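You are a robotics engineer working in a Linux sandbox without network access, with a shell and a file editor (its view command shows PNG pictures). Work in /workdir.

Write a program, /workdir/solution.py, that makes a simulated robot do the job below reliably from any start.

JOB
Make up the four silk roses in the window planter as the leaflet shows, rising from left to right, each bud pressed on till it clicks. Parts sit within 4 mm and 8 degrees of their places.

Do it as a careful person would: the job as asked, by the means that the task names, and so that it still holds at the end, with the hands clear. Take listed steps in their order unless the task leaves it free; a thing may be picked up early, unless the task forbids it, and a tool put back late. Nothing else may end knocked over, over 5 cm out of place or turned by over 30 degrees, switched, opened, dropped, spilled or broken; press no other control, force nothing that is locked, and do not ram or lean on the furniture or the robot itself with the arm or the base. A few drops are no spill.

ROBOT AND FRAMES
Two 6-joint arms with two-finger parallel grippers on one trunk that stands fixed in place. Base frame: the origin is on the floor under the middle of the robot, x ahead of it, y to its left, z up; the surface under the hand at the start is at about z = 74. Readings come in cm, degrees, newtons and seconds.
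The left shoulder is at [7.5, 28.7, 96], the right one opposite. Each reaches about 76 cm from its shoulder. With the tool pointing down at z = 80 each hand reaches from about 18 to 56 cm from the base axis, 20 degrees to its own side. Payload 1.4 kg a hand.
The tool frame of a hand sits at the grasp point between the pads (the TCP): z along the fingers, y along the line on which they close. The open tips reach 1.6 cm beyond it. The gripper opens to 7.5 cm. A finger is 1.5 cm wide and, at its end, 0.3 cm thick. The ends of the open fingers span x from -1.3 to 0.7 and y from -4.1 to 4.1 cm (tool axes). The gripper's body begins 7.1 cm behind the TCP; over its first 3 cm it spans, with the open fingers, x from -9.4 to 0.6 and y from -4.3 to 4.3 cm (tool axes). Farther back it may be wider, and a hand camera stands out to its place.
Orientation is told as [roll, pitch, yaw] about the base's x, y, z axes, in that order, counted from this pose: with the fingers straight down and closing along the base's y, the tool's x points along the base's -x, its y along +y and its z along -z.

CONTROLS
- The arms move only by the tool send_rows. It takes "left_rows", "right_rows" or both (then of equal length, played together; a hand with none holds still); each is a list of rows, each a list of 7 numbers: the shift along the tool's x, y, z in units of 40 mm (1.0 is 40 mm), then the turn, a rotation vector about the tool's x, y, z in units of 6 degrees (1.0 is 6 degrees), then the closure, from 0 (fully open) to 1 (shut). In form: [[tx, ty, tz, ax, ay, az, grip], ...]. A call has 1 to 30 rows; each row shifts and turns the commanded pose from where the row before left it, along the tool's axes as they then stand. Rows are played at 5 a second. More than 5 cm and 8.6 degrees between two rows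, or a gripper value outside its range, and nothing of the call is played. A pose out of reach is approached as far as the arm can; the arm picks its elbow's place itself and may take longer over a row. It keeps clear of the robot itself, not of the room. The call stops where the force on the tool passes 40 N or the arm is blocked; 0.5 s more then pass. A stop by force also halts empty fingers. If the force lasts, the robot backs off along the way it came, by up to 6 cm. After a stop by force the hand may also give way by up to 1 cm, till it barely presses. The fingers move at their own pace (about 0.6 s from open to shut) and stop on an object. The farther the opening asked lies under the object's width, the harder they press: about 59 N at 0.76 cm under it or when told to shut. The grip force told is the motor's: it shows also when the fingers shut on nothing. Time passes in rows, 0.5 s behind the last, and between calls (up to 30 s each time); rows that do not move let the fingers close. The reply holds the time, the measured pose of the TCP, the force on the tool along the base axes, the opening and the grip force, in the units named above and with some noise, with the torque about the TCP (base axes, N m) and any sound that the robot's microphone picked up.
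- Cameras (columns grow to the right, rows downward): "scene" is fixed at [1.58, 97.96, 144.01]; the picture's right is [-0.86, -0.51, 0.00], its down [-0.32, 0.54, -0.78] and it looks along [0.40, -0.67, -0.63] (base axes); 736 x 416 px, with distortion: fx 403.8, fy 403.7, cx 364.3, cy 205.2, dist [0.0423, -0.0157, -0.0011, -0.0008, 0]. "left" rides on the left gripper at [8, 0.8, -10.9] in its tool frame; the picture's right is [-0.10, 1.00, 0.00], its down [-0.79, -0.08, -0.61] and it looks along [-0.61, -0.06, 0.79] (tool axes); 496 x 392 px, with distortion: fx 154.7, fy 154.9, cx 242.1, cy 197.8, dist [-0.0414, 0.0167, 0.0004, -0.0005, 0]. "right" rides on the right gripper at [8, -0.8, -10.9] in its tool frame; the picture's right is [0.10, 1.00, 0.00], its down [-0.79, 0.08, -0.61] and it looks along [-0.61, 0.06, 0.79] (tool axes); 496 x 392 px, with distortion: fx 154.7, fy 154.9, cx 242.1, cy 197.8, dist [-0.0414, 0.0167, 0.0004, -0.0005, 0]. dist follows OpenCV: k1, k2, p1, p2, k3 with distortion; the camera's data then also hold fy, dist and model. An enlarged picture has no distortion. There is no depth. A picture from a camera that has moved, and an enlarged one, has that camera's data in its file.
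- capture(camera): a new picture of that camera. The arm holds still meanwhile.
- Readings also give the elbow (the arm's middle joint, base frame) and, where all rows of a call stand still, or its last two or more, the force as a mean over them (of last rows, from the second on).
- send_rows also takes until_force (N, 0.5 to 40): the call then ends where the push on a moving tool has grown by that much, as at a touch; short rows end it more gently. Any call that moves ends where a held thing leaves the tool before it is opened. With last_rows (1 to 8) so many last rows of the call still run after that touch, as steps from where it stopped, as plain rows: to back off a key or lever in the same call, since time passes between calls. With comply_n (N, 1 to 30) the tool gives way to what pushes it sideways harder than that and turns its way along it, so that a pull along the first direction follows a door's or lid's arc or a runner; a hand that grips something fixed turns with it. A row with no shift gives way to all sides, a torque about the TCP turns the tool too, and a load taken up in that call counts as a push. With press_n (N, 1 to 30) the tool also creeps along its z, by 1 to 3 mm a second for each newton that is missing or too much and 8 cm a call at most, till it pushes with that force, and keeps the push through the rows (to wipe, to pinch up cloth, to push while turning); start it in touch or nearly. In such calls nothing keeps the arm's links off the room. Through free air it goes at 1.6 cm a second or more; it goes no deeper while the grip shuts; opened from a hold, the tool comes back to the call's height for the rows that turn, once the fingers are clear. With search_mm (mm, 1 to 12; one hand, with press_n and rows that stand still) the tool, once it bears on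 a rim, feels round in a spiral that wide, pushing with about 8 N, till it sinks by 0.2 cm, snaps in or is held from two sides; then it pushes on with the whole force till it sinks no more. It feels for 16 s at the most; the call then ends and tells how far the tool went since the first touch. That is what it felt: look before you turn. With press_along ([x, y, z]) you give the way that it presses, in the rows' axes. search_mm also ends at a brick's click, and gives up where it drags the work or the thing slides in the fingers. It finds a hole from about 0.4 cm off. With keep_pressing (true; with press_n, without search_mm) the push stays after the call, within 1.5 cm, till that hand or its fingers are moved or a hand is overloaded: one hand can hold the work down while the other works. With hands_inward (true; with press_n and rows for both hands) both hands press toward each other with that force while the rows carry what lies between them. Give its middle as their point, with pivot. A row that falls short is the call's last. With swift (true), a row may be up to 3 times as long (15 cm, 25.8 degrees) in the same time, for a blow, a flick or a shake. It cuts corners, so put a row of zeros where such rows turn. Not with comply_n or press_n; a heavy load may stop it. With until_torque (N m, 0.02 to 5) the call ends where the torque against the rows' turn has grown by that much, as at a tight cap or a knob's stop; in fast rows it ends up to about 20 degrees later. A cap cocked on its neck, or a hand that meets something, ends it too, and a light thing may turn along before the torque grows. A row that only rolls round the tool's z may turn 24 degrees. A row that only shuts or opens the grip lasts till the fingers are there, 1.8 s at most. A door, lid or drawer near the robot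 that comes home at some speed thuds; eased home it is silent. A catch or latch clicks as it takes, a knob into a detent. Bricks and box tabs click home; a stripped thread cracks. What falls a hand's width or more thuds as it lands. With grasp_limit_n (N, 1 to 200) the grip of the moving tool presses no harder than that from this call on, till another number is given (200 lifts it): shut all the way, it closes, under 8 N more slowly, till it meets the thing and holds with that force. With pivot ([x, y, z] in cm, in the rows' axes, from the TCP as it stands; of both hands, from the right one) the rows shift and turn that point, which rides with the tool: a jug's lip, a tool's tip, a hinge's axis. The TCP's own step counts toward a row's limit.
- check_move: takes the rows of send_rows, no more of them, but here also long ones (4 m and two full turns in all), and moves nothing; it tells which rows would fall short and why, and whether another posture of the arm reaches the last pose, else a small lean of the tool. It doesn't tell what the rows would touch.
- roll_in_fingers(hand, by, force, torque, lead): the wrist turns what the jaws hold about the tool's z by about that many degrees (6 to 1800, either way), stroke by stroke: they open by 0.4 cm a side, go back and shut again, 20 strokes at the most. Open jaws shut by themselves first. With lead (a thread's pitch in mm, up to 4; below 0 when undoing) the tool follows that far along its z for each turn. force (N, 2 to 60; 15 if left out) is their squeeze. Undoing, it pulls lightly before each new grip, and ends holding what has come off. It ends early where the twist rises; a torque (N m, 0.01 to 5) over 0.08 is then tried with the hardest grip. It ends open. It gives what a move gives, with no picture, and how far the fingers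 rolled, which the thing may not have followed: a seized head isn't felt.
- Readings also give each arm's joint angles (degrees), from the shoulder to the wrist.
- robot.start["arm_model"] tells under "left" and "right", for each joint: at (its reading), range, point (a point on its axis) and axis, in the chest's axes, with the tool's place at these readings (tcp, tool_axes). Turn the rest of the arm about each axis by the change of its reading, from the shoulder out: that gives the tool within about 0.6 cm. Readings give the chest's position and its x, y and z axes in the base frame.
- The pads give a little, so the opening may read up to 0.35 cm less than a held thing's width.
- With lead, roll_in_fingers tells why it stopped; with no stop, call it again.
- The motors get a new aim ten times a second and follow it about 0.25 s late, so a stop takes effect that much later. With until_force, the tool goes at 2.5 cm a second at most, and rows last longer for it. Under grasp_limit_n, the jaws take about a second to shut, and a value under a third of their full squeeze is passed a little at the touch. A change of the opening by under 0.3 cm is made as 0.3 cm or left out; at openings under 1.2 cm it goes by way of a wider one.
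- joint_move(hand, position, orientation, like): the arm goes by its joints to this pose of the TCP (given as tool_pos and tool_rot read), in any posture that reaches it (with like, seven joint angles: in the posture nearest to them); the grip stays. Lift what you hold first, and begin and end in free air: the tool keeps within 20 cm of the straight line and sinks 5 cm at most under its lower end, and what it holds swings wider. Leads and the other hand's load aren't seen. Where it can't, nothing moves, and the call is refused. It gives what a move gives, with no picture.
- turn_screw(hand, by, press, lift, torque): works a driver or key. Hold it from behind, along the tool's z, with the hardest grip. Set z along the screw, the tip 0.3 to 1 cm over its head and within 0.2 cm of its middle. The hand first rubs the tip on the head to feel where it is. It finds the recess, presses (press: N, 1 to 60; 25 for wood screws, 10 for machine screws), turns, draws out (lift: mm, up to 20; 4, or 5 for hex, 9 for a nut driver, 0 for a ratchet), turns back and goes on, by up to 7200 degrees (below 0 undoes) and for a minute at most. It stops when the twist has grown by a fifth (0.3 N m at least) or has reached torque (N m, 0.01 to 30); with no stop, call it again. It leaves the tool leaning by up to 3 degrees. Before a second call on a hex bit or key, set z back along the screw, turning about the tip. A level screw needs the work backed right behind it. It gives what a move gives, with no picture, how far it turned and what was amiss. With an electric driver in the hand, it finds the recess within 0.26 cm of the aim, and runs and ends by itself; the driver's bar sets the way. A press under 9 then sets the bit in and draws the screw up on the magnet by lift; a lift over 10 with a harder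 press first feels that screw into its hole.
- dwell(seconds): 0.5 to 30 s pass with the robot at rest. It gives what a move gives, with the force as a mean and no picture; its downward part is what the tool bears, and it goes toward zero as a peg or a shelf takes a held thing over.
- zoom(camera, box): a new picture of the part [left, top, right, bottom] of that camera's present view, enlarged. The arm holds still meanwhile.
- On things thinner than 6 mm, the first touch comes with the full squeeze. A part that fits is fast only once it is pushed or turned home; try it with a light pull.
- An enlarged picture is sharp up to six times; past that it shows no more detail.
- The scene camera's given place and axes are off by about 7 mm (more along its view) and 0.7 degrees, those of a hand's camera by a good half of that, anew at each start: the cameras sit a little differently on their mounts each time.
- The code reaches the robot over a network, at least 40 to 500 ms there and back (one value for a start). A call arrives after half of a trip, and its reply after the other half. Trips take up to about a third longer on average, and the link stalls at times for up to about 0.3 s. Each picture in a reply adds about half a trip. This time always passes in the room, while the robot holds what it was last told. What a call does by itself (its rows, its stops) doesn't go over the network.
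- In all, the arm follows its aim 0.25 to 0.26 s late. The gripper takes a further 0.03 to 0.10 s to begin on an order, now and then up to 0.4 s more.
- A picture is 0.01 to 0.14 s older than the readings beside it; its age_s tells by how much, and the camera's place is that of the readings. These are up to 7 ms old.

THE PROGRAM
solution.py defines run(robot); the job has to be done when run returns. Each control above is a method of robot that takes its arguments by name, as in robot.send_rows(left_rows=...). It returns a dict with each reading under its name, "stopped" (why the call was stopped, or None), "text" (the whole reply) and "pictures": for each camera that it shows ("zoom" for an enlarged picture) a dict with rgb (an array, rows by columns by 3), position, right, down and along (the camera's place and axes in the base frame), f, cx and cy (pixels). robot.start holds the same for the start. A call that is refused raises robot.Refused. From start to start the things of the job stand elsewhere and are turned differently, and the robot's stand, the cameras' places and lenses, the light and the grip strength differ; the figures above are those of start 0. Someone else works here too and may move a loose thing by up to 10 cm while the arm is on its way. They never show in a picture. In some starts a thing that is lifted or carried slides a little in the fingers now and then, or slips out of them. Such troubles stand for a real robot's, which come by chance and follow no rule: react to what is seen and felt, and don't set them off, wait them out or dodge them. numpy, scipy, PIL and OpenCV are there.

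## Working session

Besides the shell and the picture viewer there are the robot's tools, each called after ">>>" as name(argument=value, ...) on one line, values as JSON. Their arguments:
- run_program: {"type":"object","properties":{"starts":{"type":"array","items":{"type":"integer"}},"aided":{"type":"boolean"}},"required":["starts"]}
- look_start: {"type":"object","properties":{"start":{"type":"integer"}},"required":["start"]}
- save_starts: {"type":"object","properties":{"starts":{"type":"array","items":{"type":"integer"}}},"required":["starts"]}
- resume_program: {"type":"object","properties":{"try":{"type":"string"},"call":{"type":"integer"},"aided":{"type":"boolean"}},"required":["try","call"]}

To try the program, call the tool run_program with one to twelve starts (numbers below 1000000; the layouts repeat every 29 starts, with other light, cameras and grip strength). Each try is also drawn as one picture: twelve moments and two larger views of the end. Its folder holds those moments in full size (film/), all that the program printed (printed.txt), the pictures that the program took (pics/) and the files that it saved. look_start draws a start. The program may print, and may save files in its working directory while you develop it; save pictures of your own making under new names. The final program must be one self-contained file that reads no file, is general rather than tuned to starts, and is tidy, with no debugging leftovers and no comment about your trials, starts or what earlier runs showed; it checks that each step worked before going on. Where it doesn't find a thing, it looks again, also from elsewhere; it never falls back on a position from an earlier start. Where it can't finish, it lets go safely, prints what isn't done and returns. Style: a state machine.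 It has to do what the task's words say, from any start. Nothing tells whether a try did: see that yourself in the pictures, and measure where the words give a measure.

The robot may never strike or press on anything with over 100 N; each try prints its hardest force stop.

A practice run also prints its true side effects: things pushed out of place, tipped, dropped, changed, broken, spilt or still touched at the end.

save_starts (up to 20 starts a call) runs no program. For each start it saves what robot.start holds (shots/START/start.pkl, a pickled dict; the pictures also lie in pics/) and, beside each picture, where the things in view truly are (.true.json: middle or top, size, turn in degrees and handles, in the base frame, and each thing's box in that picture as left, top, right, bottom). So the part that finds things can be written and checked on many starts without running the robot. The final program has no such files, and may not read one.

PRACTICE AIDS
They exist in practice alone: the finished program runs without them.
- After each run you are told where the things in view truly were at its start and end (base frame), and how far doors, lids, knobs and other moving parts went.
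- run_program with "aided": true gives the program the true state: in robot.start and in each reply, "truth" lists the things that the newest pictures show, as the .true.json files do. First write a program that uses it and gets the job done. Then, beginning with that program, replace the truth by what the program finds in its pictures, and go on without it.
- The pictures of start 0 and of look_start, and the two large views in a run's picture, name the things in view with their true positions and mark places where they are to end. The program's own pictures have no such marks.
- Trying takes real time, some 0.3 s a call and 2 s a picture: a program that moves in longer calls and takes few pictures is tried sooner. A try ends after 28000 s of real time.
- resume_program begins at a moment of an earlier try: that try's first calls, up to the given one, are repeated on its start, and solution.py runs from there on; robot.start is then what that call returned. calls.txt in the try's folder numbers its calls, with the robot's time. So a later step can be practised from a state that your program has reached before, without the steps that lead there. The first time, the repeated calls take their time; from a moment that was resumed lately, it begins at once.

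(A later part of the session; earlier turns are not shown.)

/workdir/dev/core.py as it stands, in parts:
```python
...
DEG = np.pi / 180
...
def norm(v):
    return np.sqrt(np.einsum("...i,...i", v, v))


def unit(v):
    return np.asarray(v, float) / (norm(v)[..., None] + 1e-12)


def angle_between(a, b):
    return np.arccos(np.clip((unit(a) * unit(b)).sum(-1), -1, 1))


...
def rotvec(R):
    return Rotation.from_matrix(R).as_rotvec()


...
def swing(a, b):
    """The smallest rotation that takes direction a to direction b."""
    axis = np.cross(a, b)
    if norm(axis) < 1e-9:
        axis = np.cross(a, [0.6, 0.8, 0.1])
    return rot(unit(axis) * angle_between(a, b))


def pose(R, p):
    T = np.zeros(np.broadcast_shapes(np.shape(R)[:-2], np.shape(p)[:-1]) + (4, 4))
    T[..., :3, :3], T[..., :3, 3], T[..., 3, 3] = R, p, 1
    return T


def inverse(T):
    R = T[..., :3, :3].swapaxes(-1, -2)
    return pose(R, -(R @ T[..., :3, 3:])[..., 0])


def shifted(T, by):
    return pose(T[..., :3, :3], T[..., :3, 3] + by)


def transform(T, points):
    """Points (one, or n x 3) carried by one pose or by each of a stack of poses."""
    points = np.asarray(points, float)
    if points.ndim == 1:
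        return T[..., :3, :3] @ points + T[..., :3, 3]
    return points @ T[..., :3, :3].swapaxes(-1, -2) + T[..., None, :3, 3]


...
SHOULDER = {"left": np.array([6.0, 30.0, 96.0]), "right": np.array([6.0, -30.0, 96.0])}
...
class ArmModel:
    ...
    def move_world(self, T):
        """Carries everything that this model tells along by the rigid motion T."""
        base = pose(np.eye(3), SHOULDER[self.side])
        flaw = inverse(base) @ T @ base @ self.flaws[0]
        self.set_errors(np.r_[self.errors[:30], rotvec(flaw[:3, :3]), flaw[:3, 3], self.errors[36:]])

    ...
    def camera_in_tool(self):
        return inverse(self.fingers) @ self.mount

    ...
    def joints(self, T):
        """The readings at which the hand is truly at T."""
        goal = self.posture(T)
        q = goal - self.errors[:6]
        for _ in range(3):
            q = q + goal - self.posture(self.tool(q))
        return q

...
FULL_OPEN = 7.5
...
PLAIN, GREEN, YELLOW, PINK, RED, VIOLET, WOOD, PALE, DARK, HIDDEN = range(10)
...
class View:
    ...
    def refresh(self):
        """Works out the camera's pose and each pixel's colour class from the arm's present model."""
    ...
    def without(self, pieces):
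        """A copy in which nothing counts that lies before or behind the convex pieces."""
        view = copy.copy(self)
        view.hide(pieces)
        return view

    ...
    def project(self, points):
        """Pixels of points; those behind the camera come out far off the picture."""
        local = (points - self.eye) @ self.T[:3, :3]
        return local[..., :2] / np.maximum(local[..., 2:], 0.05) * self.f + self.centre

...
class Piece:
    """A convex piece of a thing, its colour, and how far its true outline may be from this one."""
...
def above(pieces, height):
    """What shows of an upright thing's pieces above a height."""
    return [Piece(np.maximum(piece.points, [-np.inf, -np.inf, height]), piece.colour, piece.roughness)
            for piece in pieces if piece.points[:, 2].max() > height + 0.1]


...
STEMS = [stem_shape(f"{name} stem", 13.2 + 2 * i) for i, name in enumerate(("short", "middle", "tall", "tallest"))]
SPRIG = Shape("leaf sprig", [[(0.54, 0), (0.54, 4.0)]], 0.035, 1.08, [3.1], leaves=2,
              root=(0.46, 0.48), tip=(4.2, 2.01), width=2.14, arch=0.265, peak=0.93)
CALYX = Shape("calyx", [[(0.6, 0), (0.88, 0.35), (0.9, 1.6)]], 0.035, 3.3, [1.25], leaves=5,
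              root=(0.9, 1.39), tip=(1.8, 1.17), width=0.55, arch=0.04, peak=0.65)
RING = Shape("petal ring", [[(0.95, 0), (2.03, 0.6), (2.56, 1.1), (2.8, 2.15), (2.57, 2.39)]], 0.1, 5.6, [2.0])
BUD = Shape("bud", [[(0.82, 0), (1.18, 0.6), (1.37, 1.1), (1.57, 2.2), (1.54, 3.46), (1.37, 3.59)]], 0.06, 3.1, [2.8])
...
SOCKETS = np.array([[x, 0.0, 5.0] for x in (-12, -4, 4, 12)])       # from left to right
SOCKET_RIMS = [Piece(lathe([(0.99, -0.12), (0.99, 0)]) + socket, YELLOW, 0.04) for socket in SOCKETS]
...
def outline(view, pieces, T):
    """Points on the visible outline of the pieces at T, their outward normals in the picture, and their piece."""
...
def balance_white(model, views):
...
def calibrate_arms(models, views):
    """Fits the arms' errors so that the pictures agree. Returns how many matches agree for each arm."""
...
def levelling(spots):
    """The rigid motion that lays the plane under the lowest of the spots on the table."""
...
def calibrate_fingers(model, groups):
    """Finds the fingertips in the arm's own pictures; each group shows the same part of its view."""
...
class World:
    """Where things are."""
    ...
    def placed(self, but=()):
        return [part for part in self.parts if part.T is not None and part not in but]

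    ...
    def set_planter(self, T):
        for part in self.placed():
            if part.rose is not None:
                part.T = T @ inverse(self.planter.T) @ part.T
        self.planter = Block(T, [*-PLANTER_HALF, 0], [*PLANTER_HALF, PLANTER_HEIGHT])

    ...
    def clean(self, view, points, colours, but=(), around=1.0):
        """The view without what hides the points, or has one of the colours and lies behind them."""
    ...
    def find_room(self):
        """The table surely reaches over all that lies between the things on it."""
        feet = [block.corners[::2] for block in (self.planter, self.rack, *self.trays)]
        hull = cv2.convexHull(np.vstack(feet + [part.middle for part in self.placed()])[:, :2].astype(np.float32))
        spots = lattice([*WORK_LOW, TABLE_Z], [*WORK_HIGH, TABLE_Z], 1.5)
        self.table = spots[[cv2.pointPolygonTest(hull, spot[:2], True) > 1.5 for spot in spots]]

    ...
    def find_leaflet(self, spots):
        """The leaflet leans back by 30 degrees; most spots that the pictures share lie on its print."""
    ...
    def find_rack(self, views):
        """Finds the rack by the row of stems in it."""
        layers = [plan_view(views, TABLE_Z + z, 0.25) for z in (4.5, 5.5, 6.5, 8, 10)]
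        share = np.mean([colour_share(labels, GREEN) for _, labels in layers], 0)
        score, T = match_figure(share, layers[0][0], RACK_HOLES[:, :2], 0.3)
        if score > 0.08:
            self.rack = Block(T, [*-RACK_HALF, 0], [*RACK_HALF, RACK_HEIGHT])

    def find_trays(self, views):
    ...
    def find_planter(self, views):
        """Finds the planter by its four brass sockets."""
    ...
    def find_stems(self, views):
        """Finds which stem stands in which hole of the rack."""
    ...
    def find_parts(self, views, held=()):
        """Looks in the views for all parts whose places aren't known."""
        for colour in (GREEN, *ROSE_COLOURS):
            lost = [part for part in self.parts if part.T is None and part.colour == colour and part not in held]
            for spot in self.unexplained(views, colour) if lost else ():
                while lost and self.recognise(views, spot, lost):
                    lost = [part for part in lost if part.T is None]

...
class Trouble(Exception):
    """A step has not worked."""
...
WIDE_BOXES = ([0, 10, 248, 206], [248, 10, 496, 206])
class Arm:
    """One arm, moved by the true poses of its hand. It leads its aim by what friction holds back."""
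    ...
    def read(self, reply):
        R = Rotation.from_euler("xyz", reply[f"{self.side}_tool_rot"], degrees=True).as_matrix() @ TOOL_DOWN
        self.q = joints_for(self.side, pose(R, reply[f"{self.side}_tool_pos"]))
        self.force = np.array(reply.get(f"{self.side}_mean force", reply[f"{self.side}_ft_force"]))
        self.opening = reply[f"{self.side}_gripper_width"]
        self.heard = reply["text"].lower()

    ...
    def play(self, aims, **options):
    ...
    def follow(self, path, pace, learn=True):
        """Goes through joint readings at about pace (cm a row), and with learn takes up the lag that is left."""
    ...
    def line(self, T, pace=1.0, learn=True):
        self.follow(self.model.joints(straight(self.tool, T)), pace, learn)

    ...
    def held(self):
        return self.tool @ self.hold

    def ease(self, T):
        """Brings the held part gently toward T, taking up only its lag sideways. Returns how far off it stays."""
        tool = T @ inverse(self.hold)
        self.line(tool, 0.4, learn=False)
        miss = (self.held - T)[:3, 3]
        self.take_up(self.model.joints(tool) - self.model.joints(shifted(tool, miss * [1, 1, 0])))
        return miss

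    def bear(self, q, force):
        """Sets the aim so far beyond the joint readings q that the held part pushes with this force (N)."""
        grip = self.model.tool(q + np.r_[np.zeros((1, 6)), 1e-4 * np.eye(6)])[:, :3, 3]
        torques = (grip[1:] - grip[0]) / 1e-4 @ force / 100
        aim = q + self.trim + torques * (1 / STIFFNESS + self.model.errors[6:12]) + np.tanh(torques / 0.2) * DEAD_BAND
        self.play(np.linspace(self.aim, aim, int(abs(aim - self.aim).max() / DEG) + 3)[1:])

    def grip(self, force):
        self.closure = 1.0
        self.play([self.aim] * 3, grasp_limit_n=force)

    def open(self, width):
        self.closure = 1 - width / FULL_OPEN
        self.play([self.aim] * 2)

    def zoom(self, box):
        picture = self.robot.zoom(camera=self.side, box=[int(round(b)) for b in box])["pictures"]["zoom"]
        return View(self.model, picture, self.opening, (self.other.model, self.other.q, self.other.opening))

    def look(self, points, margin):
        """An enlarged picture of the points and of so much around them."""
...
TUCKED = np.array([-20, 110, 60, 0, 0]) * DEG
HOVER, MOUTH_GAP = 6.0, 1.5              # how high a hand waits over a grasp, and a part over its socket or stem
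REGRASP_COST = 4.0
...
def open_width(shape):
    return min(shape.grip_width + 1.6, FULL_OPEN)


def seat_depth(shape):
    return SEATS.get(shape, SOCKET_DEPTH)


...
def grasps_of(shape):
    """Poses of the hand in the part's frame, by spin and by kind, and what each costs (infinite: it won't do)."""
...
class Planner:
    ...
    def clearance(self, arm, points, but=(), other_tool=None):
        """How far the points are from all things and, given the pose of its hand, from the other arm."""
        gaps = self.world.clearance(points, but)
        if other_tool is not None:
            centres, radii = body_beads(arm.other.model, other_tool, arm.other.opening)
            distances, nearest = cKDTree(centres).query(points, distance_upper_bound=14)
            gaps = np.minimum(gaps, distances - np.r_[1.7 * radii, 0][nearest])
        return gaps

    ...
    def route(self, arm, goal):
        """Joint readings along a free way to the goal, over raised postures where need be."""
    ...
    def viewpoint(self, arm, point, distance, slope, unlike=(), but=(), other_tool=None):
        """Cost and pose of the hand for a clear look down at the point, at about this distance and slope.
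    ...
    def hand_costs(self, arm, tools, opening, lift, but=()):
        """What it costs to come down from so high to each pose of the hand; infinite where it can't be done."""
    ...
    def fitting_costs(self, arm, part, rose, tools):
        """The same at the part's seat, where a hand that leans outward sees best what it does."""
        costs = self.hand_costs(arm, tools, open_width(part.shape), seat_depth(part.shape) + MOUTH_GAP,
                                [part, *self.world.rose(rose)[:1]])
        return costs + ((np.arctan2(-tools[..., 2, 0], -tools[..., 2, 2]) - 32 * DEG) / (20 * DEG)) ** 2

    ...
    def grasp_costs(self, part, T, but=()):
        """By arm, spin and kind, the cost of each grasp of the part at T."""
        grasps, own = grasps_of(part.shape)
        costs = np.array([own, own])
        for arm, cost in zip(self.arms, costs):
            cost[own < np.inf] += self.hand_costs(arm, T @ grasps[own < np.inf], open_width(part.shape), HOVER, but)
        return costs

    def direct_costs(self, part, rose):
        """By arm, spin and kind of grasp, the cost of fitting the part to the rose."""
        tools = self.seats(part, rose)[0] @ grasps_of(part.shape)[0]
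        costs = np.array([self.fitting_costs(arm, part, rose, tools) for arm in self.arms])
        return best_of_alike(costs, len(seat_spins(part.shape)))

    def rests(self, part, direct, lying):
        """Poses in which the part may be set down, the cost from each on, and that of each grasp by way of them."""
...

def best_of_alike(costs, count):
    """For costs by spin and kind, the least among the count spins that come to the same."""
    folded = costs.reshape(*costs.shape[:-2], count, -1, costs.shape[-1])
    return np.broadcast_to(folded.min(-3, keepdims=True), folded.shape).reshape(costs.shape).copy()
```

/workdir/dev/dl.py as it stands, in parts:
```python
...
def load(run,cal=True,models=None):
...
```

```bash
cd /workdir; cat > src/80_job.py <<'E'
# ---------------------------------------------------------------------------------------------
# The job, as a state machine
# ---------------------------------------------------------------------------------------------

# Postures (degrees) that show the whole table and move every joint widely.
SURVEY_POSTURES = {
    "left": [(40, 15, 80, 65, 20, 35), (55, 25, 70, 65, 15, 80), (60, 10, 85, 75, 0, 0), (35, 30, 60, 80, 5, -35),
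             (45, 20, 80, 50, -15, -40), (70, -10, 120, 65, 35, -70), (20, -20, 130, 20, -20, -65),
             (-15, 25, 90, 30, 40, -75), (-45, 20, 80, 70, -35, -85), (-30, -5, 95, 80, -20, -40),
             (-55, 15, 90, 75, -40, 85), (0, -20, 120, 55, 25, 80), (-20, 5, 120, 35, 0, -20),
             (30, 0, 125, 45, 10, 55)],
    "right": [(-70, -15, 125, 80, -40, 80), (-25, 10, 85, 70, 0, 0), (-45, -15, 115, 60, -25, -80),
              (-15, 0, 95, 75, -30, -25), (30, -15, 125, 20, -25, -80), (30, 30, 60, 65, -40, -90),
              (40, 35, 65, 75, 35, -70), (60, -20, 125, 75, 25, -60), (55, 5, 95, 70, 40, 85),
              (45, 5, 110, 15, 30, 75), (35, 30, 65, 75, -5, 75), (20, 40, 85, 35, 0, 0), (0, 15, 115, 35, -10, -30)]}
PARKED = {"left": np.r_[60 * DEG, TUCKED], "right": np.r_[-40 * DEG, TUCKED]}
GRIP_FORCES = {CALYX: 12, RING: 12, BUD: 40}


class State(Enum):
    SURVEY = auto()
    CHOOSE = auto()
    SEARCH = auto()
    PICK = auto()
    CARRY = auto()
    SET_DOWN = auto()
    AIM = auto()
    THREAD = auto()
    PRESS = auto()
    RELEASE = auto()
    RECOVER = auto()
    FINISH = auto()
    DONE = auto()


class Job:
    def __init__(self, robot):
        self.robot, self.arms = robot, [Arm(robot, side) for side in SHOULDER]
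        self.arms[0].other, self.arms[1].other = self.arms[::-1]
        self.world = World()
        self.planner = Planner(self.world, self.arms)
        self.state = State.SURVEY
        self.arm = self.part = self.rose = self.grasp = self.target = None
        self.setbacks = 0                # since a part was last fitted

    def run(self):
        while self.state is not State.DONE:
            checkpoint(self)  #DEV
            try:
                self.state = getattr(self, self.state.name.lower())()
            except (Trouble, self.robot.Refused) as trouble:
                print(f"{self.state.name.lower()}: {trouble}")
                self.state = State.RECOVER

    # Shared moves and looks

    def travel(self, arm, q):
        if abs(q - arm.q).max() > DEG:
            arm.follow(self.planner.route(arm, q), 2.5 if arm.part else 3.0)

    def park(self, arm):
        self.travel(arm, PARKED[arm.side])

    def go_to_see(self, arm, point, distance, slope, **options):
        cost, tool = self.planner.viewpoint(arm, point, distance, slope, **options)
        if cost == np.inf:
            raise Trouble(f"the {arm.side} hand finds no place to look from")
        self.travel(arm, arm.model.joints(tool))

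    def tour(self):
        views = []
        for arm in self.arms:
            for posture in (*np.radians(SURVEY_POSTURES[arm.side]), PARKED[arm.side]):
                arm.follow(np.linspace(arm.q, posture, 20)[1:], 3.0)
                views += [arm.zoom(box) for box in WIDE_BOXES if posture is not PARKED[arm.side]]
        return views

    def open_steps(self):
        """Shape, colour and rose of each part that is still to be fitted, in the leaflet's order."""
        return [(part.shape, part.colour, index % 4) for index, part in enumerate(self.world.parts)
                if len(self.world.rose(index % 4)) <= index // 4]

    # States

    def survey(self):
        """Calibrates the arms and maps the table."""
        right, world = self.arms[1], self.world
        right.follow(np.linspace(right.q, PARKED["right"], 20)[1:], 3.0)
        views, models = self.tour(), [arm.model for arm in self.arms]
        _, spots = calibrate_arms(models, views)
        level = levelling(spots)
        for model in models:
            own = [view for view in views if view.model is model]
            model.move_world(level)
            balance_white(model, own)
            own[0].refresh()
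            calibrate_fingers(model, [own[::2], own[1::2]])
        for view in views:
            view.refresh()
        world.find_leaflet(transform(level, spots))
        world.find_rack(views)
        world.find_trays(views)
        world.find_planter(views)
        world.find_stems(views)
        world.find_parts(views)
        world.find_room()
        return State.CHOOSE

    def choose(self):
        """Chooses the next part, the hand that takes it, and the grasp."""
        if not self.open_steps():
            return State.FINISH
        shape, colour, self.rose = self.open_steps()[0]
        parts = [part for part in self.world.placed() if (part.shape, part.colour, part.rose) == (shape, colour, None)]
        if not parts:
            return State.SEARCH
        cost, self.part, self.arm, self.grasp = self.planner.best_grasp(parts, self.rose)
        note('choose', self.part, self.part.middle, 'tilt', angle_between(self.part.T[:3, 2], Z) / DEG, self.arm.side, cost)  #DEV
        if cost == np.inf:
            raise Trouble(f"no hand can take the {self.part}")
        return State.PICK

    def search(self):
        return State.FINISH

    def pick(self):
        """Comes down on the part, looking twice on the way, grips it and lifts it."""
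        arm, part, views = self.arm, self.part, []
        self.park(arm.other)
        arm.closure = 1 - open_width(part.shape) / FULL_OPEN
        self.travel(arm, arm.model.joints(shifted(part.T @ self.grasp, HOVER * Z)))
        for height in (HOVER / 2, 1.0):
            views.append(arm.look(transform(part.T, part.shape.skin), 1.5))
            if not self.world.confirm(part, views):
                raise Trouble(f"the {part} is no longer where it was")
            arm.line(shifted(part.T @ self.grasp, height * Z))
        arm.line(part.T @ self.grasp, 0.4, learn=False)
        note('at grasp', (inverse(part.T @ self.grasp) @ arm.tool)[:3, 3])  #DEV
        hold = inverse(arm.tool) @ part.T
        arm.grip(GRIP_FORCES.get(part.shape, 25))
        note('gripped', arm.opening, (inverse(part.T @ self.grasp) @ arm.tool)[:3, 3])  #DEV
        arm.part, arm.hold, part.T = part, hold, None
        arm.line(shifted(arm.tool, HOVER * Z))
        fit = self.see_hold(arm, [arm.look(transform(arm.held, part.shape.skin), 1.5)])
        if fit.agreement < 0.4:
            raise Trouble(f"the {part} doesn't show in the hand")
        return State.CARRY

    def see_hold(self, arm, views):
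        """Measures how the part sits in the fingers."""
        part = arm.part
        points = transform(arm.held, part.shape.marrow)
        views = [self.world.clean(view, points, [part.colour]) for view in views]
        fit = fit_outline(part.shape.pieces(part.colour, arm.hold), arm.tool, views, [0.08, 0.12, 0.08, 0.25, 0.25, 0.25], slack=0.7)
        note('hold', fit, (inverse(arm.tool) @ fit.T @ arm.hold - arm.hold)[:3, 3], rotvec((inverse(arm.tool) @ fit.T)[:3, :3]) / DEG, 'y', transform(inverse(arm.tool) @ fit.T @ arm.hold, part.shape.grip_heights[0] * Z))  #DEV
        if fit.agreement > 0.4:
            arm.hold = inverse(arm.tool) @ fit.T @ arm.hold
        return fit

    def carry(self):
        """Brings the part over its rose, where the other hand watches, or else over a free spot."""
        arm, part = self.arm, self.part
        self.target, final = self.planner.best_place(arm, self.rose)
        note('carry', final, self.target[:3, 3], arm.model.joints(self.target @ inverse(arm.hold)) / DEG)  #DEV
        if not final:
            self.park(arm.other)
            self.travel(arm, arm.model.joints(shifted(self.target, HOVER * Z) @ inverse(arm.hold)))
            return State.SET_DOWN
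        hover = shifted(self.target, (seat_depth(part.shape) + MOUTH_GAP) * Z) @ inverse(arm.hold)
        mouth = self.world.mouth(self.rose)[:3, 3]
        if self.planner.gaps(arm.other, arm.other.tool, FULL_OPEN, other_tool=arm.tool).min() < 99:
            self.travel(arm, np.r_[arm.model.joints(hover)[0], TUCKED])
        self.go_to_see(arm.other, mouth + Z, 20, 28 * DEG, unlike=[(hover @ arm.model.camera_in_tool())[:3, 3]],
                       but=self.world.rose(self.rose), other_tool=np.array([hover, arm.tool]))
        self.travel(arm, arm.model.joints(shifted(hover, 0.8 * Z)))
        arm.line(hover, 0.4)
        return State.AIM

    def set_down(self):
        """Sets the part down on the table and checks where it stands."""
        arm, part = self.arm, self.part
        for height in (1.5, 0.5, 0.1, -0.2, -0.5, -0.8):
            miss = arm.ease(shifted(self.target, height * Z))
            note('down', height, miss, arm.force)  #DEV
            if miss[2] > 0.3 and height < 1:
                break
        self.let_go(arm, HOVER)
        if not self.world.confirm(part, [arm.look(transform(part.T, part.shape.skin), 2.0)]):
            raise Trouble(f"the {part} has not stayed as it was set down")
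        return State.CHOOSE

    def let_go(self, arm, lift):
        part, T, tool = arm.part, arm.held, arm.tool
        arm.relax()
        part.T, arm.part = T, None
        arm.open(open_width(part.shape))
        arm.line(shifted(tool, lift * Z))

    def aim(self):
        """Lines the part up with its socket or stem, both seen in the same two pictures."""
        arm, part, world = self.arm, self.part, self.world
        for _ in range(4):
            points = np.vstack([transform(arm.held, part.shape.skin), world.mouth(self.rose)[:3, 3] - 2 * Z])
            views = [hand.look(points, 1.5) for hand in (arm, arm.other)]
            if self.see_hold(arm, views).agreement < 0.4:
                raise Trouble(f"the {part} doesn't show in the hand")
            if not world.see_mouth(self.rose, part.shape.pieces(part.colour, arm.held), views):
                raise Trouble(f"the place for the {part} doesn't show")
            seat = self.planner.seats(part, self.rose)
            seat = seat[(seat[:, :3, 0] @ arm.held[:3, 0]).argmax()]
            self.target = seat if part.shape is SPRIG else pose(swing(arm.held[:3, 2], seat[:3, 2]) @ arm.held[:3, :3], seat[:3, 3])
            hover = shifted(self.target, (seat_depth(part.shape) + MOUTH_GAP) * seat[:3, 2])
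            off, turn = (hover - arm.held)[:3, 3], norm(rotvec(hover[:3, :3].T @ arm.held[:3, :3]))
            note('aim off', off, turn / DEG)  #DEV
            if norm(off[:2]) < 0.8 and turn < 5 * DEG:
                return State.THREAD
            arm.ease(hover)
        raise Trouble(f"the {part} can't be lined up")

    def thread(self):
        """Lowers the part onto its seat in short steps; a lag in height tells that it is caught."""
        arm, depth = self.arm, seat_depth(self.part.shape)

        def step(height):
            miss = arm.ease(shifted(self.target, height * self.target[:3, 2]))
            note('thread', height - depth, miss, arm.force, sound(arm))  #DEV
            return miss

        for gap in (1.1, 0.7, 0.45, 0.35, 0.3):
            if norm(step(depth + gap)[:2]) < 0.08 and gap < 0.5:
                break
        end = 0.4 if self.part.shape is BUD else -0.3
        for height in [*(h for h in depth - np.array([0.1, 0.6, 1.2, 2.2, 3.7, 5.2, 6.4]) if h > end + 0.3), end]:
            if (lag := step(height)[2]) > 0.45:
                break
        if self.part.shape is BUD:
            return State.PRESS
        if height + lag > 0.45:
            step(depth + MOUTH_GAP)
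            raise Trouble(f"the {self.part} is caught {height + lag:.1f} cm above its seat")
        return State.RELEASE

    def press(self):
        """Presses the bud down, harder and harder, till it clicks."""
        arm, q = self.arm, self.arm.q
        for force in range(4, 33, 4):
            arm.bear(q, -force * self.target[:3, 2])
            note('press', force, (arm.held - self.target)[:3, 3], arm.force, arm.opening, sound(arm))  #DEV
            if "click" in arm.heard:
                break
        return State.RELEASE

    def release(self):
        """Lets go, and checks that the part sits where it should."""
        arm, part = self.arm, self.part
        self.let_go(arm, seat_depth(part.shape) + MOUTH_GAP)
        part.T, part.rose = self.target, self.rose
        views = [hand.look(transform(part.T, part.shape.skin), 2.0) for hand in (arm, arm.other)]
        self.world.sits(part, views)
        self.setbacks = 0
        return State.CHOOSE

    def recover(self):
        self.setbacks += 1
        if self.setbacks > 2:
            return State.DONE
        return State.AIM if self.arm.part else State.CHOOSE

    def finish(self):
        for arm in self.arms:
            self.park(arm)
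        return State.DONE


def run(robot):
    Job(robot).run()
E
python - <<'E'
p='/workdir/src/70_plan.py';s=open(p).read()
s=s.replace('''            distances, nearest = cKDTree(centres).query(points, distance_upper_bound=14)
            gaps = np.minimum(gaps, distances - np.r_[1.7 * radii, 0][nearest])''','''            distances, nearest = cKDTree(centres.reshape(-1, 3)).query(points, distance_upper_bound=14)
            gaps = np.minimum(gaps, distances - 1.7 * radii[nearest % len(radii)])''')
s=s.replace('''

def best_of_alike''','''
    def best_grasp(self, parts, rose):
        """Cost, part, arm and grasp for bringing one of these like parts to the rose."""
        direct, plans = self.direct_costs(parts[0], rose), []
        here = {part: self.grasp_costs(part, part.T) for part in parts}
        for regrasp, lying in ((False, False), (True, False), (True, True)):
            for part in parts:
                costs = here[part] + (self.rests(part, direct, lying)[2] if regrasp else direct)
                side, spin, kind = np.unravel_index(costs.argmin(), costs.shape)
                plans.append((costs.min(), part, self.arms[side], grasps_of(part.shape)[0][spin, kind]))
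            best = min(plans, key=lambda plan: plan[0])
            if best[0] < here[best[1]].min() + direct.min() + REGRASP_COST * (1 + 2 * regrasp):
                break
        return best

    def best_place(self, arm, rose):
        """The pose to which the held part goes next, and whether that is its seat on the rose."""
        part, grasp = arm.part, inverse(arm.hold)
        seats, direct = self.seats(part, rose), self.direct_costs(part, rose)
        costs = self.fitting_costs(arm, part, rose, seats @ grasp)
        best = costs.min() - 1, seats[costs.argmin()], True
        for lying in (False, True):
            if best[0] < direct.min() + REGRASP_COST * (1 + 2 * lying):
                break
            poses, onward, _ = self.rests(part, direct, lying)
            costs = np.minimum(onward, 1e3) + self.hand_costs(arm, poses @ grasp, open_width(part.shape), HOVER)
            best = min(best, (costs.min(), poses[costs.argmin()], False), key=lambda place: place[0])
        if best[0] == np.inf:
            raise Trouble(f"there is no place for the {part}")
        return best[1:]


def best_of_alike''')
open(p,'w').write(s)
p='/workdir/src/60_arm.py';s=open(p).read()
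s=s.replace('''        self.play(np.linspace(self.aim, aim, int(abs(aim - self.aim).max() / DEG) + 3)[1:])
''','''        self.shift_aim(aim)

    def relax(self):
        """Takes the aim back to where the hand is, so that it pushes on nothing."""
        self.heading = np.zeros(6)
        self.shift_aim(self.q + self.trim)

    def shift_aim(self, aim):
        self.play(np.linspace(self.aim, aim, int(abs(aim - self.aim).max() / DEG) + 2)[1:])
''')
open(p,'w').write(s)
p='/workdir/src/50_world.py';s=open(p).read()
s=s.rstrip()+'''

    def confirm(self, part, views):
        """Measures a loose part's pose anew, or forgets it if the last view doesn't show the part there."""
        points = transform(part.T, part.shape.marrow)
        views = [self.clean(view, points, [part.colour], [part]) for view in views]
        tilt = 0.12 if angle_between(part.T[:3, 2], Z) > 8 * DEG else 1.5 * DEG
        fit = fit_outline(part.pieces(), part.T, views, [tilt, tilt, 0.2, 0.5, 0.5, 0.1], slack=0.7)
        note('confirm', fit, transform(fit.T, part.shape.middle) - part.middle)  #DEV
        part.T = fit.T if fit.found[-1] > 0.45 * fit.sought[-1] + 0.5 else None
        return part.T is not None

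    def see_mouth(self, index, load, views):
        """Measures the rose's socket or stem against the pieces of the part that is held over it."""
        rose, mouth = self.rose(index), self.mouth(index)
        if rose:
            pieces = above([piece for part in rose for piece in part.shape.pieces(part.colour, inverse(mouth) @ part.T)], -6)
        else:
            pieces = [Piece(SOCKET_RIMS[index].points - SOCKETS[index], YELLOW, 0.04)]
        steady = []
        for view in views:
            points = np.concatenate([piece.points for piece in load])
            drift = fit_outline(load, np.eye(4), [self.clean(view, points, [load[0].colour])], [1e-4] * 3 + [0.1] * 3, 0.2, 3).T[:3, 3]
            sight = unit(mouth[:3, 3] - view.eye)
            if rose:
                view = self.clean(view, transform(mouth, [0 * Z, -5 * Z]), [part.colour for part in rose], rose)
            view = view.without([piece.points for piece in load])
            view.eye = view.eye - drift + sight * (sight @ drift)
            note('  drift', drift - sight * (sight @ drift), 'sight', sight, norm(mouth[:3, 3] - view.eye))  #DEV
            steady.append(view)
        fit = fit_outline(pieces, mouth, steady, [1e-4, 1e-4, 1e-4, 0.6, 0.6, 0.3], slack=0.9)
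        note('mouth', fit, (fit.T - mouth)[:3, 3], fit.T[2, 3])  #DEV
        if fit.agreement < 0.4 or fit.doubt > 0.12:
            return False
        shift = (fit.T - mouth)[:3, 3]
        self.set_planter(shifted(self.planter.T, shift * Z if rose else shift))
        if rose:
            foot, axis = rose[0].T[:3, 3], rose[0].T[:3, 2] * rose[0].shape.height
            R = swing(axis, axis + shift * [1, 1, 0])
            for part in rose:
                part.T = pose(R, foot - R @ foot) @ part.T
        return True

    def sits(self, part, views):
        """Whether the views show the part at its place on its rose."""
        points = transform(part.T, part.shape.marrow)
        views = [self.clean(view, points, [part.colour], [part]) for view in views]
        fit = fit_outline(part.pieces(), part.T, views, [0.05, 0.05, 0.2, 0.4, 0.4, 0.5], slack=0.7)
        note('sits', fit, (fit.T - part.T)[:3, 3], 'z', fit.T[2, 3], 'tilt', angle_between(fit.T[:3, 2], Z) / DEG)  #DEV
        if part.shape in STEMS and fit.agreement > 0.5:
            part.T = fit.T
        return fit.agreement > 0.5


'''
open(p,'w').write(s)
E
cat > dev/harness.py <<'E'


# ---- dev harness ----
import pickle as _pk, traceback as _tb, time as _time, io as _io, base64 as _b64, re as _re, zlib as _zl
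np.set_printoptions(precision=2,suppress=True,linewidth=220)
class Rec:
    def __init__(s,robot,n=0): s.robot=robot;s.start=robot.start;s.Refused=robot.Refused;s.n=n;s.f=open('rec.pkl','wb');s.t=robot.start.get('time',0);_pk.dump(('start',{},robot.start),s.f)
    def __getattr__(s,name):
        def call(**kw):
            r=getattr(s.robot,name)(**kw);s.n+=1;s.t=r.get('time',s.t)
            if r.get('stopped') or 'out of reach' in r['text']: note('STOP',r['text'][:260])
            if name!='zoom' or KEEP_PICS: _pk.dump((name,kw,r),s.f);s.f.flush()
            if name!='zoom' and _snd(r['text']): note('SOUND',_snd(r['text']))
            return r
        return call
def _snd(t): return ' '.join(l for l in t.splitlines() if _re.search('sound|heard|click|thud|crack',l.lower()))[:150]
def sound(arm): return ''
def _fmt(a):
    if isinstance(a,Fit): return f'<{a.agreement:.2f} '+' '.join(f'{f:.1f}/{s:.1f}' for f,s in zip(a.found,a.sought))+f' d{a.doubt:.2f} #{getattr(a,"pic","")}>'
    return f'{a:.2f}' if isinstance(a,float) else str(a)
def note(*a):
    for x in a:
        if isinstance(x,Fit) and not hasattr(x,'pic'):
            _G['k']=x.pic=_G.get('k',0)+1
            pieces,views=x.used
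            if views: cv2.imwrite(f'f{x.pic}.jpg',np.hstack([_draw(v,pieces,x.T,f'{x.pic} {a[0]}') for v in views[:4]]),[cv2.IMWRITE_JPEG_QUALITY,92])
    _G['log'].write(' '.join(map(_fmt,a))+'\n');_G['log'].flush()
def print(*a): note('PRINT',*a)
def _draw(v,pieces,T,title,size=300):
    P=transform(T,np.concatenate([p.points for p in pieces]));c=(P.min(0)+P.max(0))/2;r=norm(P-c).max()*1.1+1
    s=size/2/(r*v.f/max(v.depth(c),1));p=v.project(c);up=unit(v.project(c+0.3*Z+0.02*X)-p);R=np.array([[-up[1],up[0]],[-up[0],-up[1]]])*s
    A=np.c_[R,size/2-R@p];src=v.rgb[...,::-1].copy();h=v.labels==HIDDEN;src[h,0]=np.minimum(src[h,0],225)+30
    im=cv2.warpAffine(src,A,(size,size),flags=cv2.INTER_CUBIC);im=(255*(im/255.)**.7).astype(np.uint8)
    for q in v.project(outline(v,pieces,T)[0])@A[:,:2].T+A[:,2]:
        x,y=np.rint(q).astype(int)
        if 0<=x<size and 0<=y<size: im[y,x]=(255,255,255) if (x+y)%2 else (0,0,255)
    cv2.putText(im,title,(2,12),0,.45,(255,0,0));return im
_fit=fit_outline
def fit_outline(pieces,T,views,*a,**k):
    f=_fit(pieces,T,views,*a,**k);f.used=pieces,views;return f
_G={};KEEP_PICS=True;RESUME=None;STOP=None
_SH=STEMS+[SPRIG,CALYX,RING,BUD]
_CL={c.__name__:c for c in (Job,Arm,ArmModel,World,Planner,Part,Block)}
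def _freeze(job):
    objs=[];ids={}
    class P(_pk.Pickler):
        def persistent_id(s,o):
            if isinstance(o,Rec): return ('robot',0)
            if isinstance(o,Shape): return ('shape',_SH.index(o))
            if isinstance(o,State): return ('state',o.name)
            if type(o).__name__ in _CL:
                if id(o) not in ids: ids[id(o)]=len(objs);objs.append(o)
                return ('obj',ids[id(o)])
    out=[];objs.append(job);ids[id(job)]=0
    for o in objs:
        b=_io.BytesIO();P(b).dump({k:v for k,v in o.__dict__.items() if k!='dbg'});out.append((type(o).__name__,b.getvalue()))
    return _zl.compress(_pk.dumps(out))
def _thaw(data,robot):
    data=_pk.loads(_zl.decompress(data));objs=[object.__new__(_CL[n]) for n,_ in data]
    class U(_pk.Unpickler):
        def persistent_load(s,p): return {'robot':lambda i:robot,'shape':_SH.__getitem__,'state':State.__getitem__,'obj':objs.__getitem__}[p[0]](p[1])
    for o,(_,b) in zip(objs,data): o.__dict__.update(U(_io.BytesIO(b)).load())
    return objs[0]
class _Stop(Exception): pass
def checkpoint(job):
    r=job.robot;done=20-len(job.open_steps())
    note(f'== {job.state.name} call {r.n} t {r.t:.0f} cpu {_time.process_time():.0f} done {done}')
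    _pk.dump((r.n,job.state.name,_freeze(job)),_G['st']);_G['st'].flush()
    if STOP and STOP(job,done): raise _Stop
def run(robot):
    _G['log']=open('log.txt','w');_G['st']=open('states.pkl','wb');job=None
    try:
        if RESUME: job=_thaw(_b64.b64decode(RESUME[1]),Rec(robot,RESUME[0]));patch(job)
        else: job=Job(Rec(robot))
        job.run()
    except _Stop: note('stopped by harness')
    except Exception: note('CRASH',_tb.format_exc())
    note('END done',20-len(job.open_steps()),'t',job.robot.t,'cpu',_time.process_time())
def patch(job): pass
E
cat > build.sh <<'E'
#!/bin/bash
# build.sh            -> dev/core.py (library for offline tests), solution.py (with logging harness + extra files)
# build.sh final      -> clean solution.py
cd /workdir; (cat src/*.py; echo 'def note(*a): pass'; echo 'def checkpoint(*a): pass') > dev/core.py
if [ "$1" = final ]; then cat src/*.py | grep -v '#DEV' > solution.py; else cat src/*.py dev/harness.py "$@" > solution.py; fi
E
cat > resume.py <<'E'
"""resume.py RUN CALL [STATE] [extra code] -> builds solution.py resuming from that checkpoint"""
import sys,pickle,base64,subprocess
run,n=sys.argv[1],int(sys.argv[2]);f=open(f'/workdir/runs/{run}/states.pkl','rb');hit=None
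while True:
    try: r=pickle.load(f)
    except EOFError: break
    if r[0]==n and (len(sys.argv)<4 or sys.argv[3] in('',r[1])) and not hit: hit=r
open('/tmp/resume_extra.py','w').write(f'RESUME=({n},{base64.b64encode(hit[2])!r})\n'+(sys.argv[4]+'\n' if len(sys.argv)>4 else ''))
subprocess.run(['/workdir/build.sh','/tmp/resume_extra.py']);print(hit[:2])
E
echo 'STOP=lambda job,done: done>=6' > /tmp/x.py; ./build.sh /tmp/x.py; python -c "import solution"; head -5 runs/009_start0/calls.txt
```

```text
1 3.6 s send_rows
2 7.9 s send_rows
3 8.1 s zoom
4 8.4 s zoom
5 11.2 s send_rows
```

>>> run_program(starts=[4])

```text
start 4: the program ran to its end; ended at 351 s after 164 calls; force stops 0; side effects: posy stem1 is still touched; picture: runs/010_start4/film.png
truly, at the start (base frame, cm): window planter middle [52.6, 20.3, 76.5], turned 89.0 degrees; short rose stem middle [46.1, 53.0, 81.4], turned -92.0 degrees; leaf sprig middle [25.9, 57.6, 76.0], turned 147.0 degrees; rose calyx middle [23.9, 3.7, 74.8], turned 118.0 degrees; yellow petal ring middle [59.1, -7.6, 75.2], turned 43.0 degrees; middle rose stem middle [46.4, 62.0, 82.4], turned -92.0 degrees; leaf sprig middle [59.3, 58.8, 76.0], turned 178.0 degrees; rose calyx middle [23.3, 45.8, 74.8], turned 165.0 degrees; pink petal ring middle [42.6, -21.8, 75.2], turned -29.0 degrees; tall rose stem middle [45.9, 48.5, 83.4], turned -92.0 degrees; leaf sprig middle [43.6, 23.8, 76.0], turned -23.0 degrees; rose calyx middle [24.2, 19.2, 74.8], turned 155.0 degrees; red petal ring middle [55.2, -22.1, 75.2], turned -57.0 degrees; tallest rose stem middle [46.3, 57.5, 84.4], turned -92.0 degrees; leaf sprig middle [39.0, 67.3, 76.0], turned -11.0 degrees; rose calyx middle [35.6, 24.2,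 76.0], turned 101.0 degrees
truly, at the end (base frame, cm): window planter middle [52.6, 20.3, 76.5], turned 89.0 degrees; short rose stem middle [52.9, 32.3, 82.0], turned -60.0 degrees; leaf sprig middle [25.9, 57.6, 76.0], turned 147.0 degrees; rose calyx middle [23.9, 3.7, 74.8], turned 118.0 degrees; yellow petal ring middle [59.1, -7.6, 75.2], turned 43.0 degrees; middle rose stem middle [53.0, 24.2, 87.4], turned -118.0 degrees; leaf sprig middle [59.3, 58.8, 76.0], turned 178.0 degrees; rose calyx middle [23.3, 45.8, 74.8], turned 165.0 degrees; pink petal ring middle [42.6, -21.8, 75.2], turned -29.0 degrees; tall rose stem middle [45.9, 48.5, 83.4], turned -92.0 degrees; leaf sprig middle [43.6, 23.8, 76.0], turned -23.0 degrees; rose calyx middle [24.2, 19.2, 74.8], turned 155.0 degrees; red petal ring middle [55.2, -22.1, 75.2], turned -57.0 degrees; tallest rose stem middle [46.2, 57.5, 84.4], turned -92.0 degrees; leaf sprig middle [39.0, 67.3, 76.0], turned -11.0 degrees; rose calyx middle [35.6, 24.2, 76.0], turned 101.0 degrees
```

```bash
cd /workdir; cat runs/010_start4/log.txt; cat > fm.py <<'E'
"""fm.py RUN cols n1 n2.. -> pics/m.png"""
import sys,cv2,numpy as np
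run,cols=sys.argv[1],int(sys.argv[2]);t=[]
for n in sys.argv[3:]:
    if ':' in n: run,n=n.split(':')
    im=cv2.imread(f'/workdir/runs/{run}/f{n}.jpg');t+=np.hsplit(im,im.shape[1]//300)
t+=[t[0]*0]*(-len(t)%cols)
cv2.imwrite('/workdir/pics/m.png',np.vstack([np.hstack(t[i:i+cols]) for i in range(0,len(t),cols)]))
E
python fm.py 010_start4 5 1 2 3 4 5 6
```

```text
== SURVEY call 0 t 0 cpu 0 done 0
== CHOOSE call 84 t 166 cpu 29 done 0
choose short stem [45.9  52.97 81.19] tilt 1.58 left 0.42
== PICK call 84 t 166 cpu 29 done 0
confirm <0.94 12.8/13.1 d0.15 #1> [-0.03 -0.03  0.02]
confirm <0.96 13.1/13.3 14.4/14.6 d0.14 #2> [-0.05  0.01  0.06]
at grasp [ 0.02 -0.03  0.  ]
gripped 0.33 [0.   0.02 0.12]
hold <0.97 17.6/17.6 d0.23 #3> [-0.25 -0.13  0.15] [ 0.35 -2.34 -0.03] y [-0.2  -0.05  0.69]
== CARRY call 93 t 208 cpu 29 done 0
carry True [52.6  32.28 75.03] [ -1.93  24.06 108.86   8.69 -17.98 -23.31]
== AIM call 98 t 226 cpu 30 done 0
hold <0.94 12.0/12.3 18.1/19.4 d0.04 #4> [ 0.24  0.01 -0.4 ] [-0.07  0.88  0.16] y [-0.09 -0.07  0.38]
  drift [0.01 0.   0.  ] sight [ 0.6   0.28 -0.75] 20.90
  drift [-0.    0.    0.01] sight [ 0.01  0.96 -0.3 ] 28.88
mouth <0.64 3.6/4.9 2.5/4.3 d0.04 #5> [-0.13  0.18  0.07] 79.10
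aim off [ 0.17  0.46 -0.07] 0.63
== THREAD call 100 t 226 cpu 30 done 0
thread 1.10 [-0.07  0.26 -0.09] [ 0.  -0.3  0.9] 
thread 0.70 [ 0.09 -0.12  0.21] [0.5 0.1 0.2] 
thread 0.45 [-0.05  0.08  0.02] [-0.3 -0.4  1.1] 
thread 0.35 [-0.09 -0.02  0.04] [ 1.5  0.  -0.2] 
thread 0.30 [0.13 0.07 0.18] [2.6 0.  1. ] 
thread -0.10 [ 0.1  -0.13  0.16] [-1.   0.5  1. ] 
thread -0.60 [0.03 0.01 0.2 ] [ 1.7 -0.9  2.1] 
thread -1.20 [-0.12 -0.07  0.06] [0.1 0.1 0.5] 
thread -2.20 [-0.08 -0.01  0.05] [-0.3  0.2  2. ] 
thread -3.70 [-0.07 -0.01 -0.01] [-0.8 -0.5  3.1] 
thread -4.30 [-0.03 -0.01  0.53] [-2.1 -0.6  6.1] 
== RELEASE call 111 t 247 cpu 30 done 0
sits <0.93 8.6/9.6 18.0/18.5 d0.06 #6> [-0.06 -0.06  0.28] z 75.38 tilt 0.09
== CHOOSE call 116 t 253 cpu 30 done 1
choose middle stem [46.05 62.03 82.38] tilt 0.07 left 0.35
== PICK call 116 t 253 cpu 30 done 1
confirm <0.96 12.6/12.7 d0.13 #7> [-0.06 -0.1   0.03]
confirm <0.98 13.0/13.0 14.7/14.7 d0.12 #8> [-0.04 -0.03  0.02]
at grasp [-0.11 -0.01  0.1 ]
gripped 0.32 [0.14 0.01 0.38]
hold <0.97 17.7/17.7 d0.23 #9> [-0.85 -0.1   0.17] [ 0.14 -4.04 -0.1 ] y [-0.23 -0.05  0.47]
== CARRY call 127 t 280 cpu 31 done 1
carry True [52.27 24.47 75.1 ] [-7.09 27.8  94.34 27.08  0.74  2.22]
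== AIM call 131 t 300 cpu 31 done 1
hold <0.87 10.0/10.9 18.6/21.3 d0.06 #10> [ 0.39  0.06 -0.59] [-0.15  1.41 -0.13] y [-0.11 -0.01  0.02]
  drift [ 0.02 -0.01  0.01] sight [ 0.52 -0.11 -0.85] 23.83
  drift [-0.01  0.   -0.01] sight [ 0.72  0.6  -0.35] 25.02
mouth <0.53 3.1/4.3 1.7/4.3 d0.04 #11> [ 0.31 -0.15 -0.14] 78.96
aim off [ 1.22 -0.34 -0.25] 1.83
hold <0.87 10.7/11.8 18.9/21.8 d0.06 #12> [-0.03  0.03 -0.04] [ 0.05 -0.02  0.1 ] y [-0.14  0.03 -0.02]
  drift [ 0.02 -0.    0.01] sight [ 0.52 -0.11 -0.85] 23.34
  drift [-0.   -0.   -0.01] sight [ 0.73  0.59 -0.35] 25.19
mouth <0.53 3.4/4.9 1.7/4.2 d0.04 #13> [-0.06  0.04 -0.  ] 78.96
aim off [ 0.06  0.14 -0.08] 0.44
== THREAD call 136 t 303 cpu 31 done 1
thread 1.10 [0.1  0.1  0.41] [ 2.  -1.1 -0.3] 
thread 0.70 [0.12 0.04 0.48] [-0.1  0.4  1.2] 
thread 0.45 [-0.09 -0.04  0.22] [0.3 0.4 1.4] 
thread 0.35 [ 0.07 -0.05  0.14] [-0.1  0.3  0.7] 
thread 0.30 [-0.12  0.1   0.19] [0.3 0.3 1. ] 
thread -0.10 [ 0.02 -0.02  0.33] [-4.   0.3  2.1] 
thread -0.60 [ 0.23 -0.04  0.79] [ 0.5 -0.6  6.6] 
thread 1.50 [-0.29  0.07 -0.3 ] [ 4.8 -0.7 -1. ] 
PRINT thread: the middle stem is caught 4.2 cm above its seat
== RECOVER call 144 t 319 cpu 32 done 1
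== AIM call 144 t 319 cpu 32 done 1
hold <0.87 9.8/10.7 18.1/20.7 d0.06 #14> [ 0.02 -0.    0.08] [ 0.16 -0.    0.29] y [-0.12  0.03  0.06]
  drift [ 0.01 -0.    0.  ] sight [ 0.53 -0.11 -0.84] 23.13
  drift [0. 0. 0.] sight [ 0.73  0.59 -0.35] 25.15
mouth <0.55 3.6/4.6 1.5/4.3 d0.04 #15> [ 0.21 -0.01 -0.09] 78.87
aim off [ 0.48 -0.08  0.28] 0.72
== THREAD call 146 t 319 cpu 32 done 1
thread 1.10 [-0.04  0.05  0.08] [-0.4  1.1  0.3] 
thread 0.70 [ 0.09 -0.09  0.46] [-0.3  0.5  1.4] 
thread 0.45 [-0.07 -0.04  0.03] [-0.4  0.5  1.7] 
thread 0.35 [0.13 0.01 0.15] [ 2.7 -0.2  0.8] 
thread 0.30 [0.02 0.06 0.05] [3.1 0.  1.9] 
thread -0.10 [ 0.08 -0.04  0.36] [-2.5  1.   0.3] 
thread -0.60 [0.16 0.08 0.82] [-1.   0.4  3.8] 
thread 1.50 [-0.35 -0.03 -0.32] [ 0.2  0.5 -3.1] 
PRINT thread: the middle stem is caught 4.2 cm above its seat
== RECOVER call 154 t 335 cpu 32 done 1
== AIM call 154 t 335 cpu 32 done 1
hold <0.88 10.1/10.9 18.7/21.3 d0.06 #16> [ 0.02 -0.03 -0.03] [0.06 0.01 0.29] y [-0.1  -0.02  0.03]
  drift [ 0.01 -0.    0.01] sight [ 0.53 -0.11 -0.84] 23.19
  drift [-0.   -0.   -0.01] sight [ 0.73  0.59 -0.35] 25.31
mouth <0.57 3.5/4.5 1.8/4.2 d0.04 #17> [-0.11 -0.07  0.07] 78.94
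aim off [ 0.27 -0.01  0.37] 0.73
== THREAD call 156 t 335 cpu 32 done 1
thread 1.10 [-0.16  0.08  0.03] [-1.  -0.3  0. ] 
thread 0.70 [0.08 0.04 0.3 ] [3.  0.  1.4] 
thread 0.45 [0.08 0.04 0.41] [ 2.  -0.4  0.7] 
thread 0.35 [-0.2   0.05  0.06] [ 2.1 -0.9  0.5] 
thread 0.30 [-0.24  0.07  0.05] [-1.1  0.4 -0.7] 
thread -0.10 [-0.2  -0.05  0.29] [-4.6  2.3  0.6] 
thread -0.60 [0.06 0.02 0.72] [-0.4  0.4  6.6] 
thread 1.50 [-0.52  0.13 -0.37] [-1.8  0.6 -0.9] 
PRINT thread: the middle stem is caught 4.1 cm above its seat
== RECOVER call 164 t 351 cpu 32 done 1
END done 1 t 350.60 cpu 31.85
```

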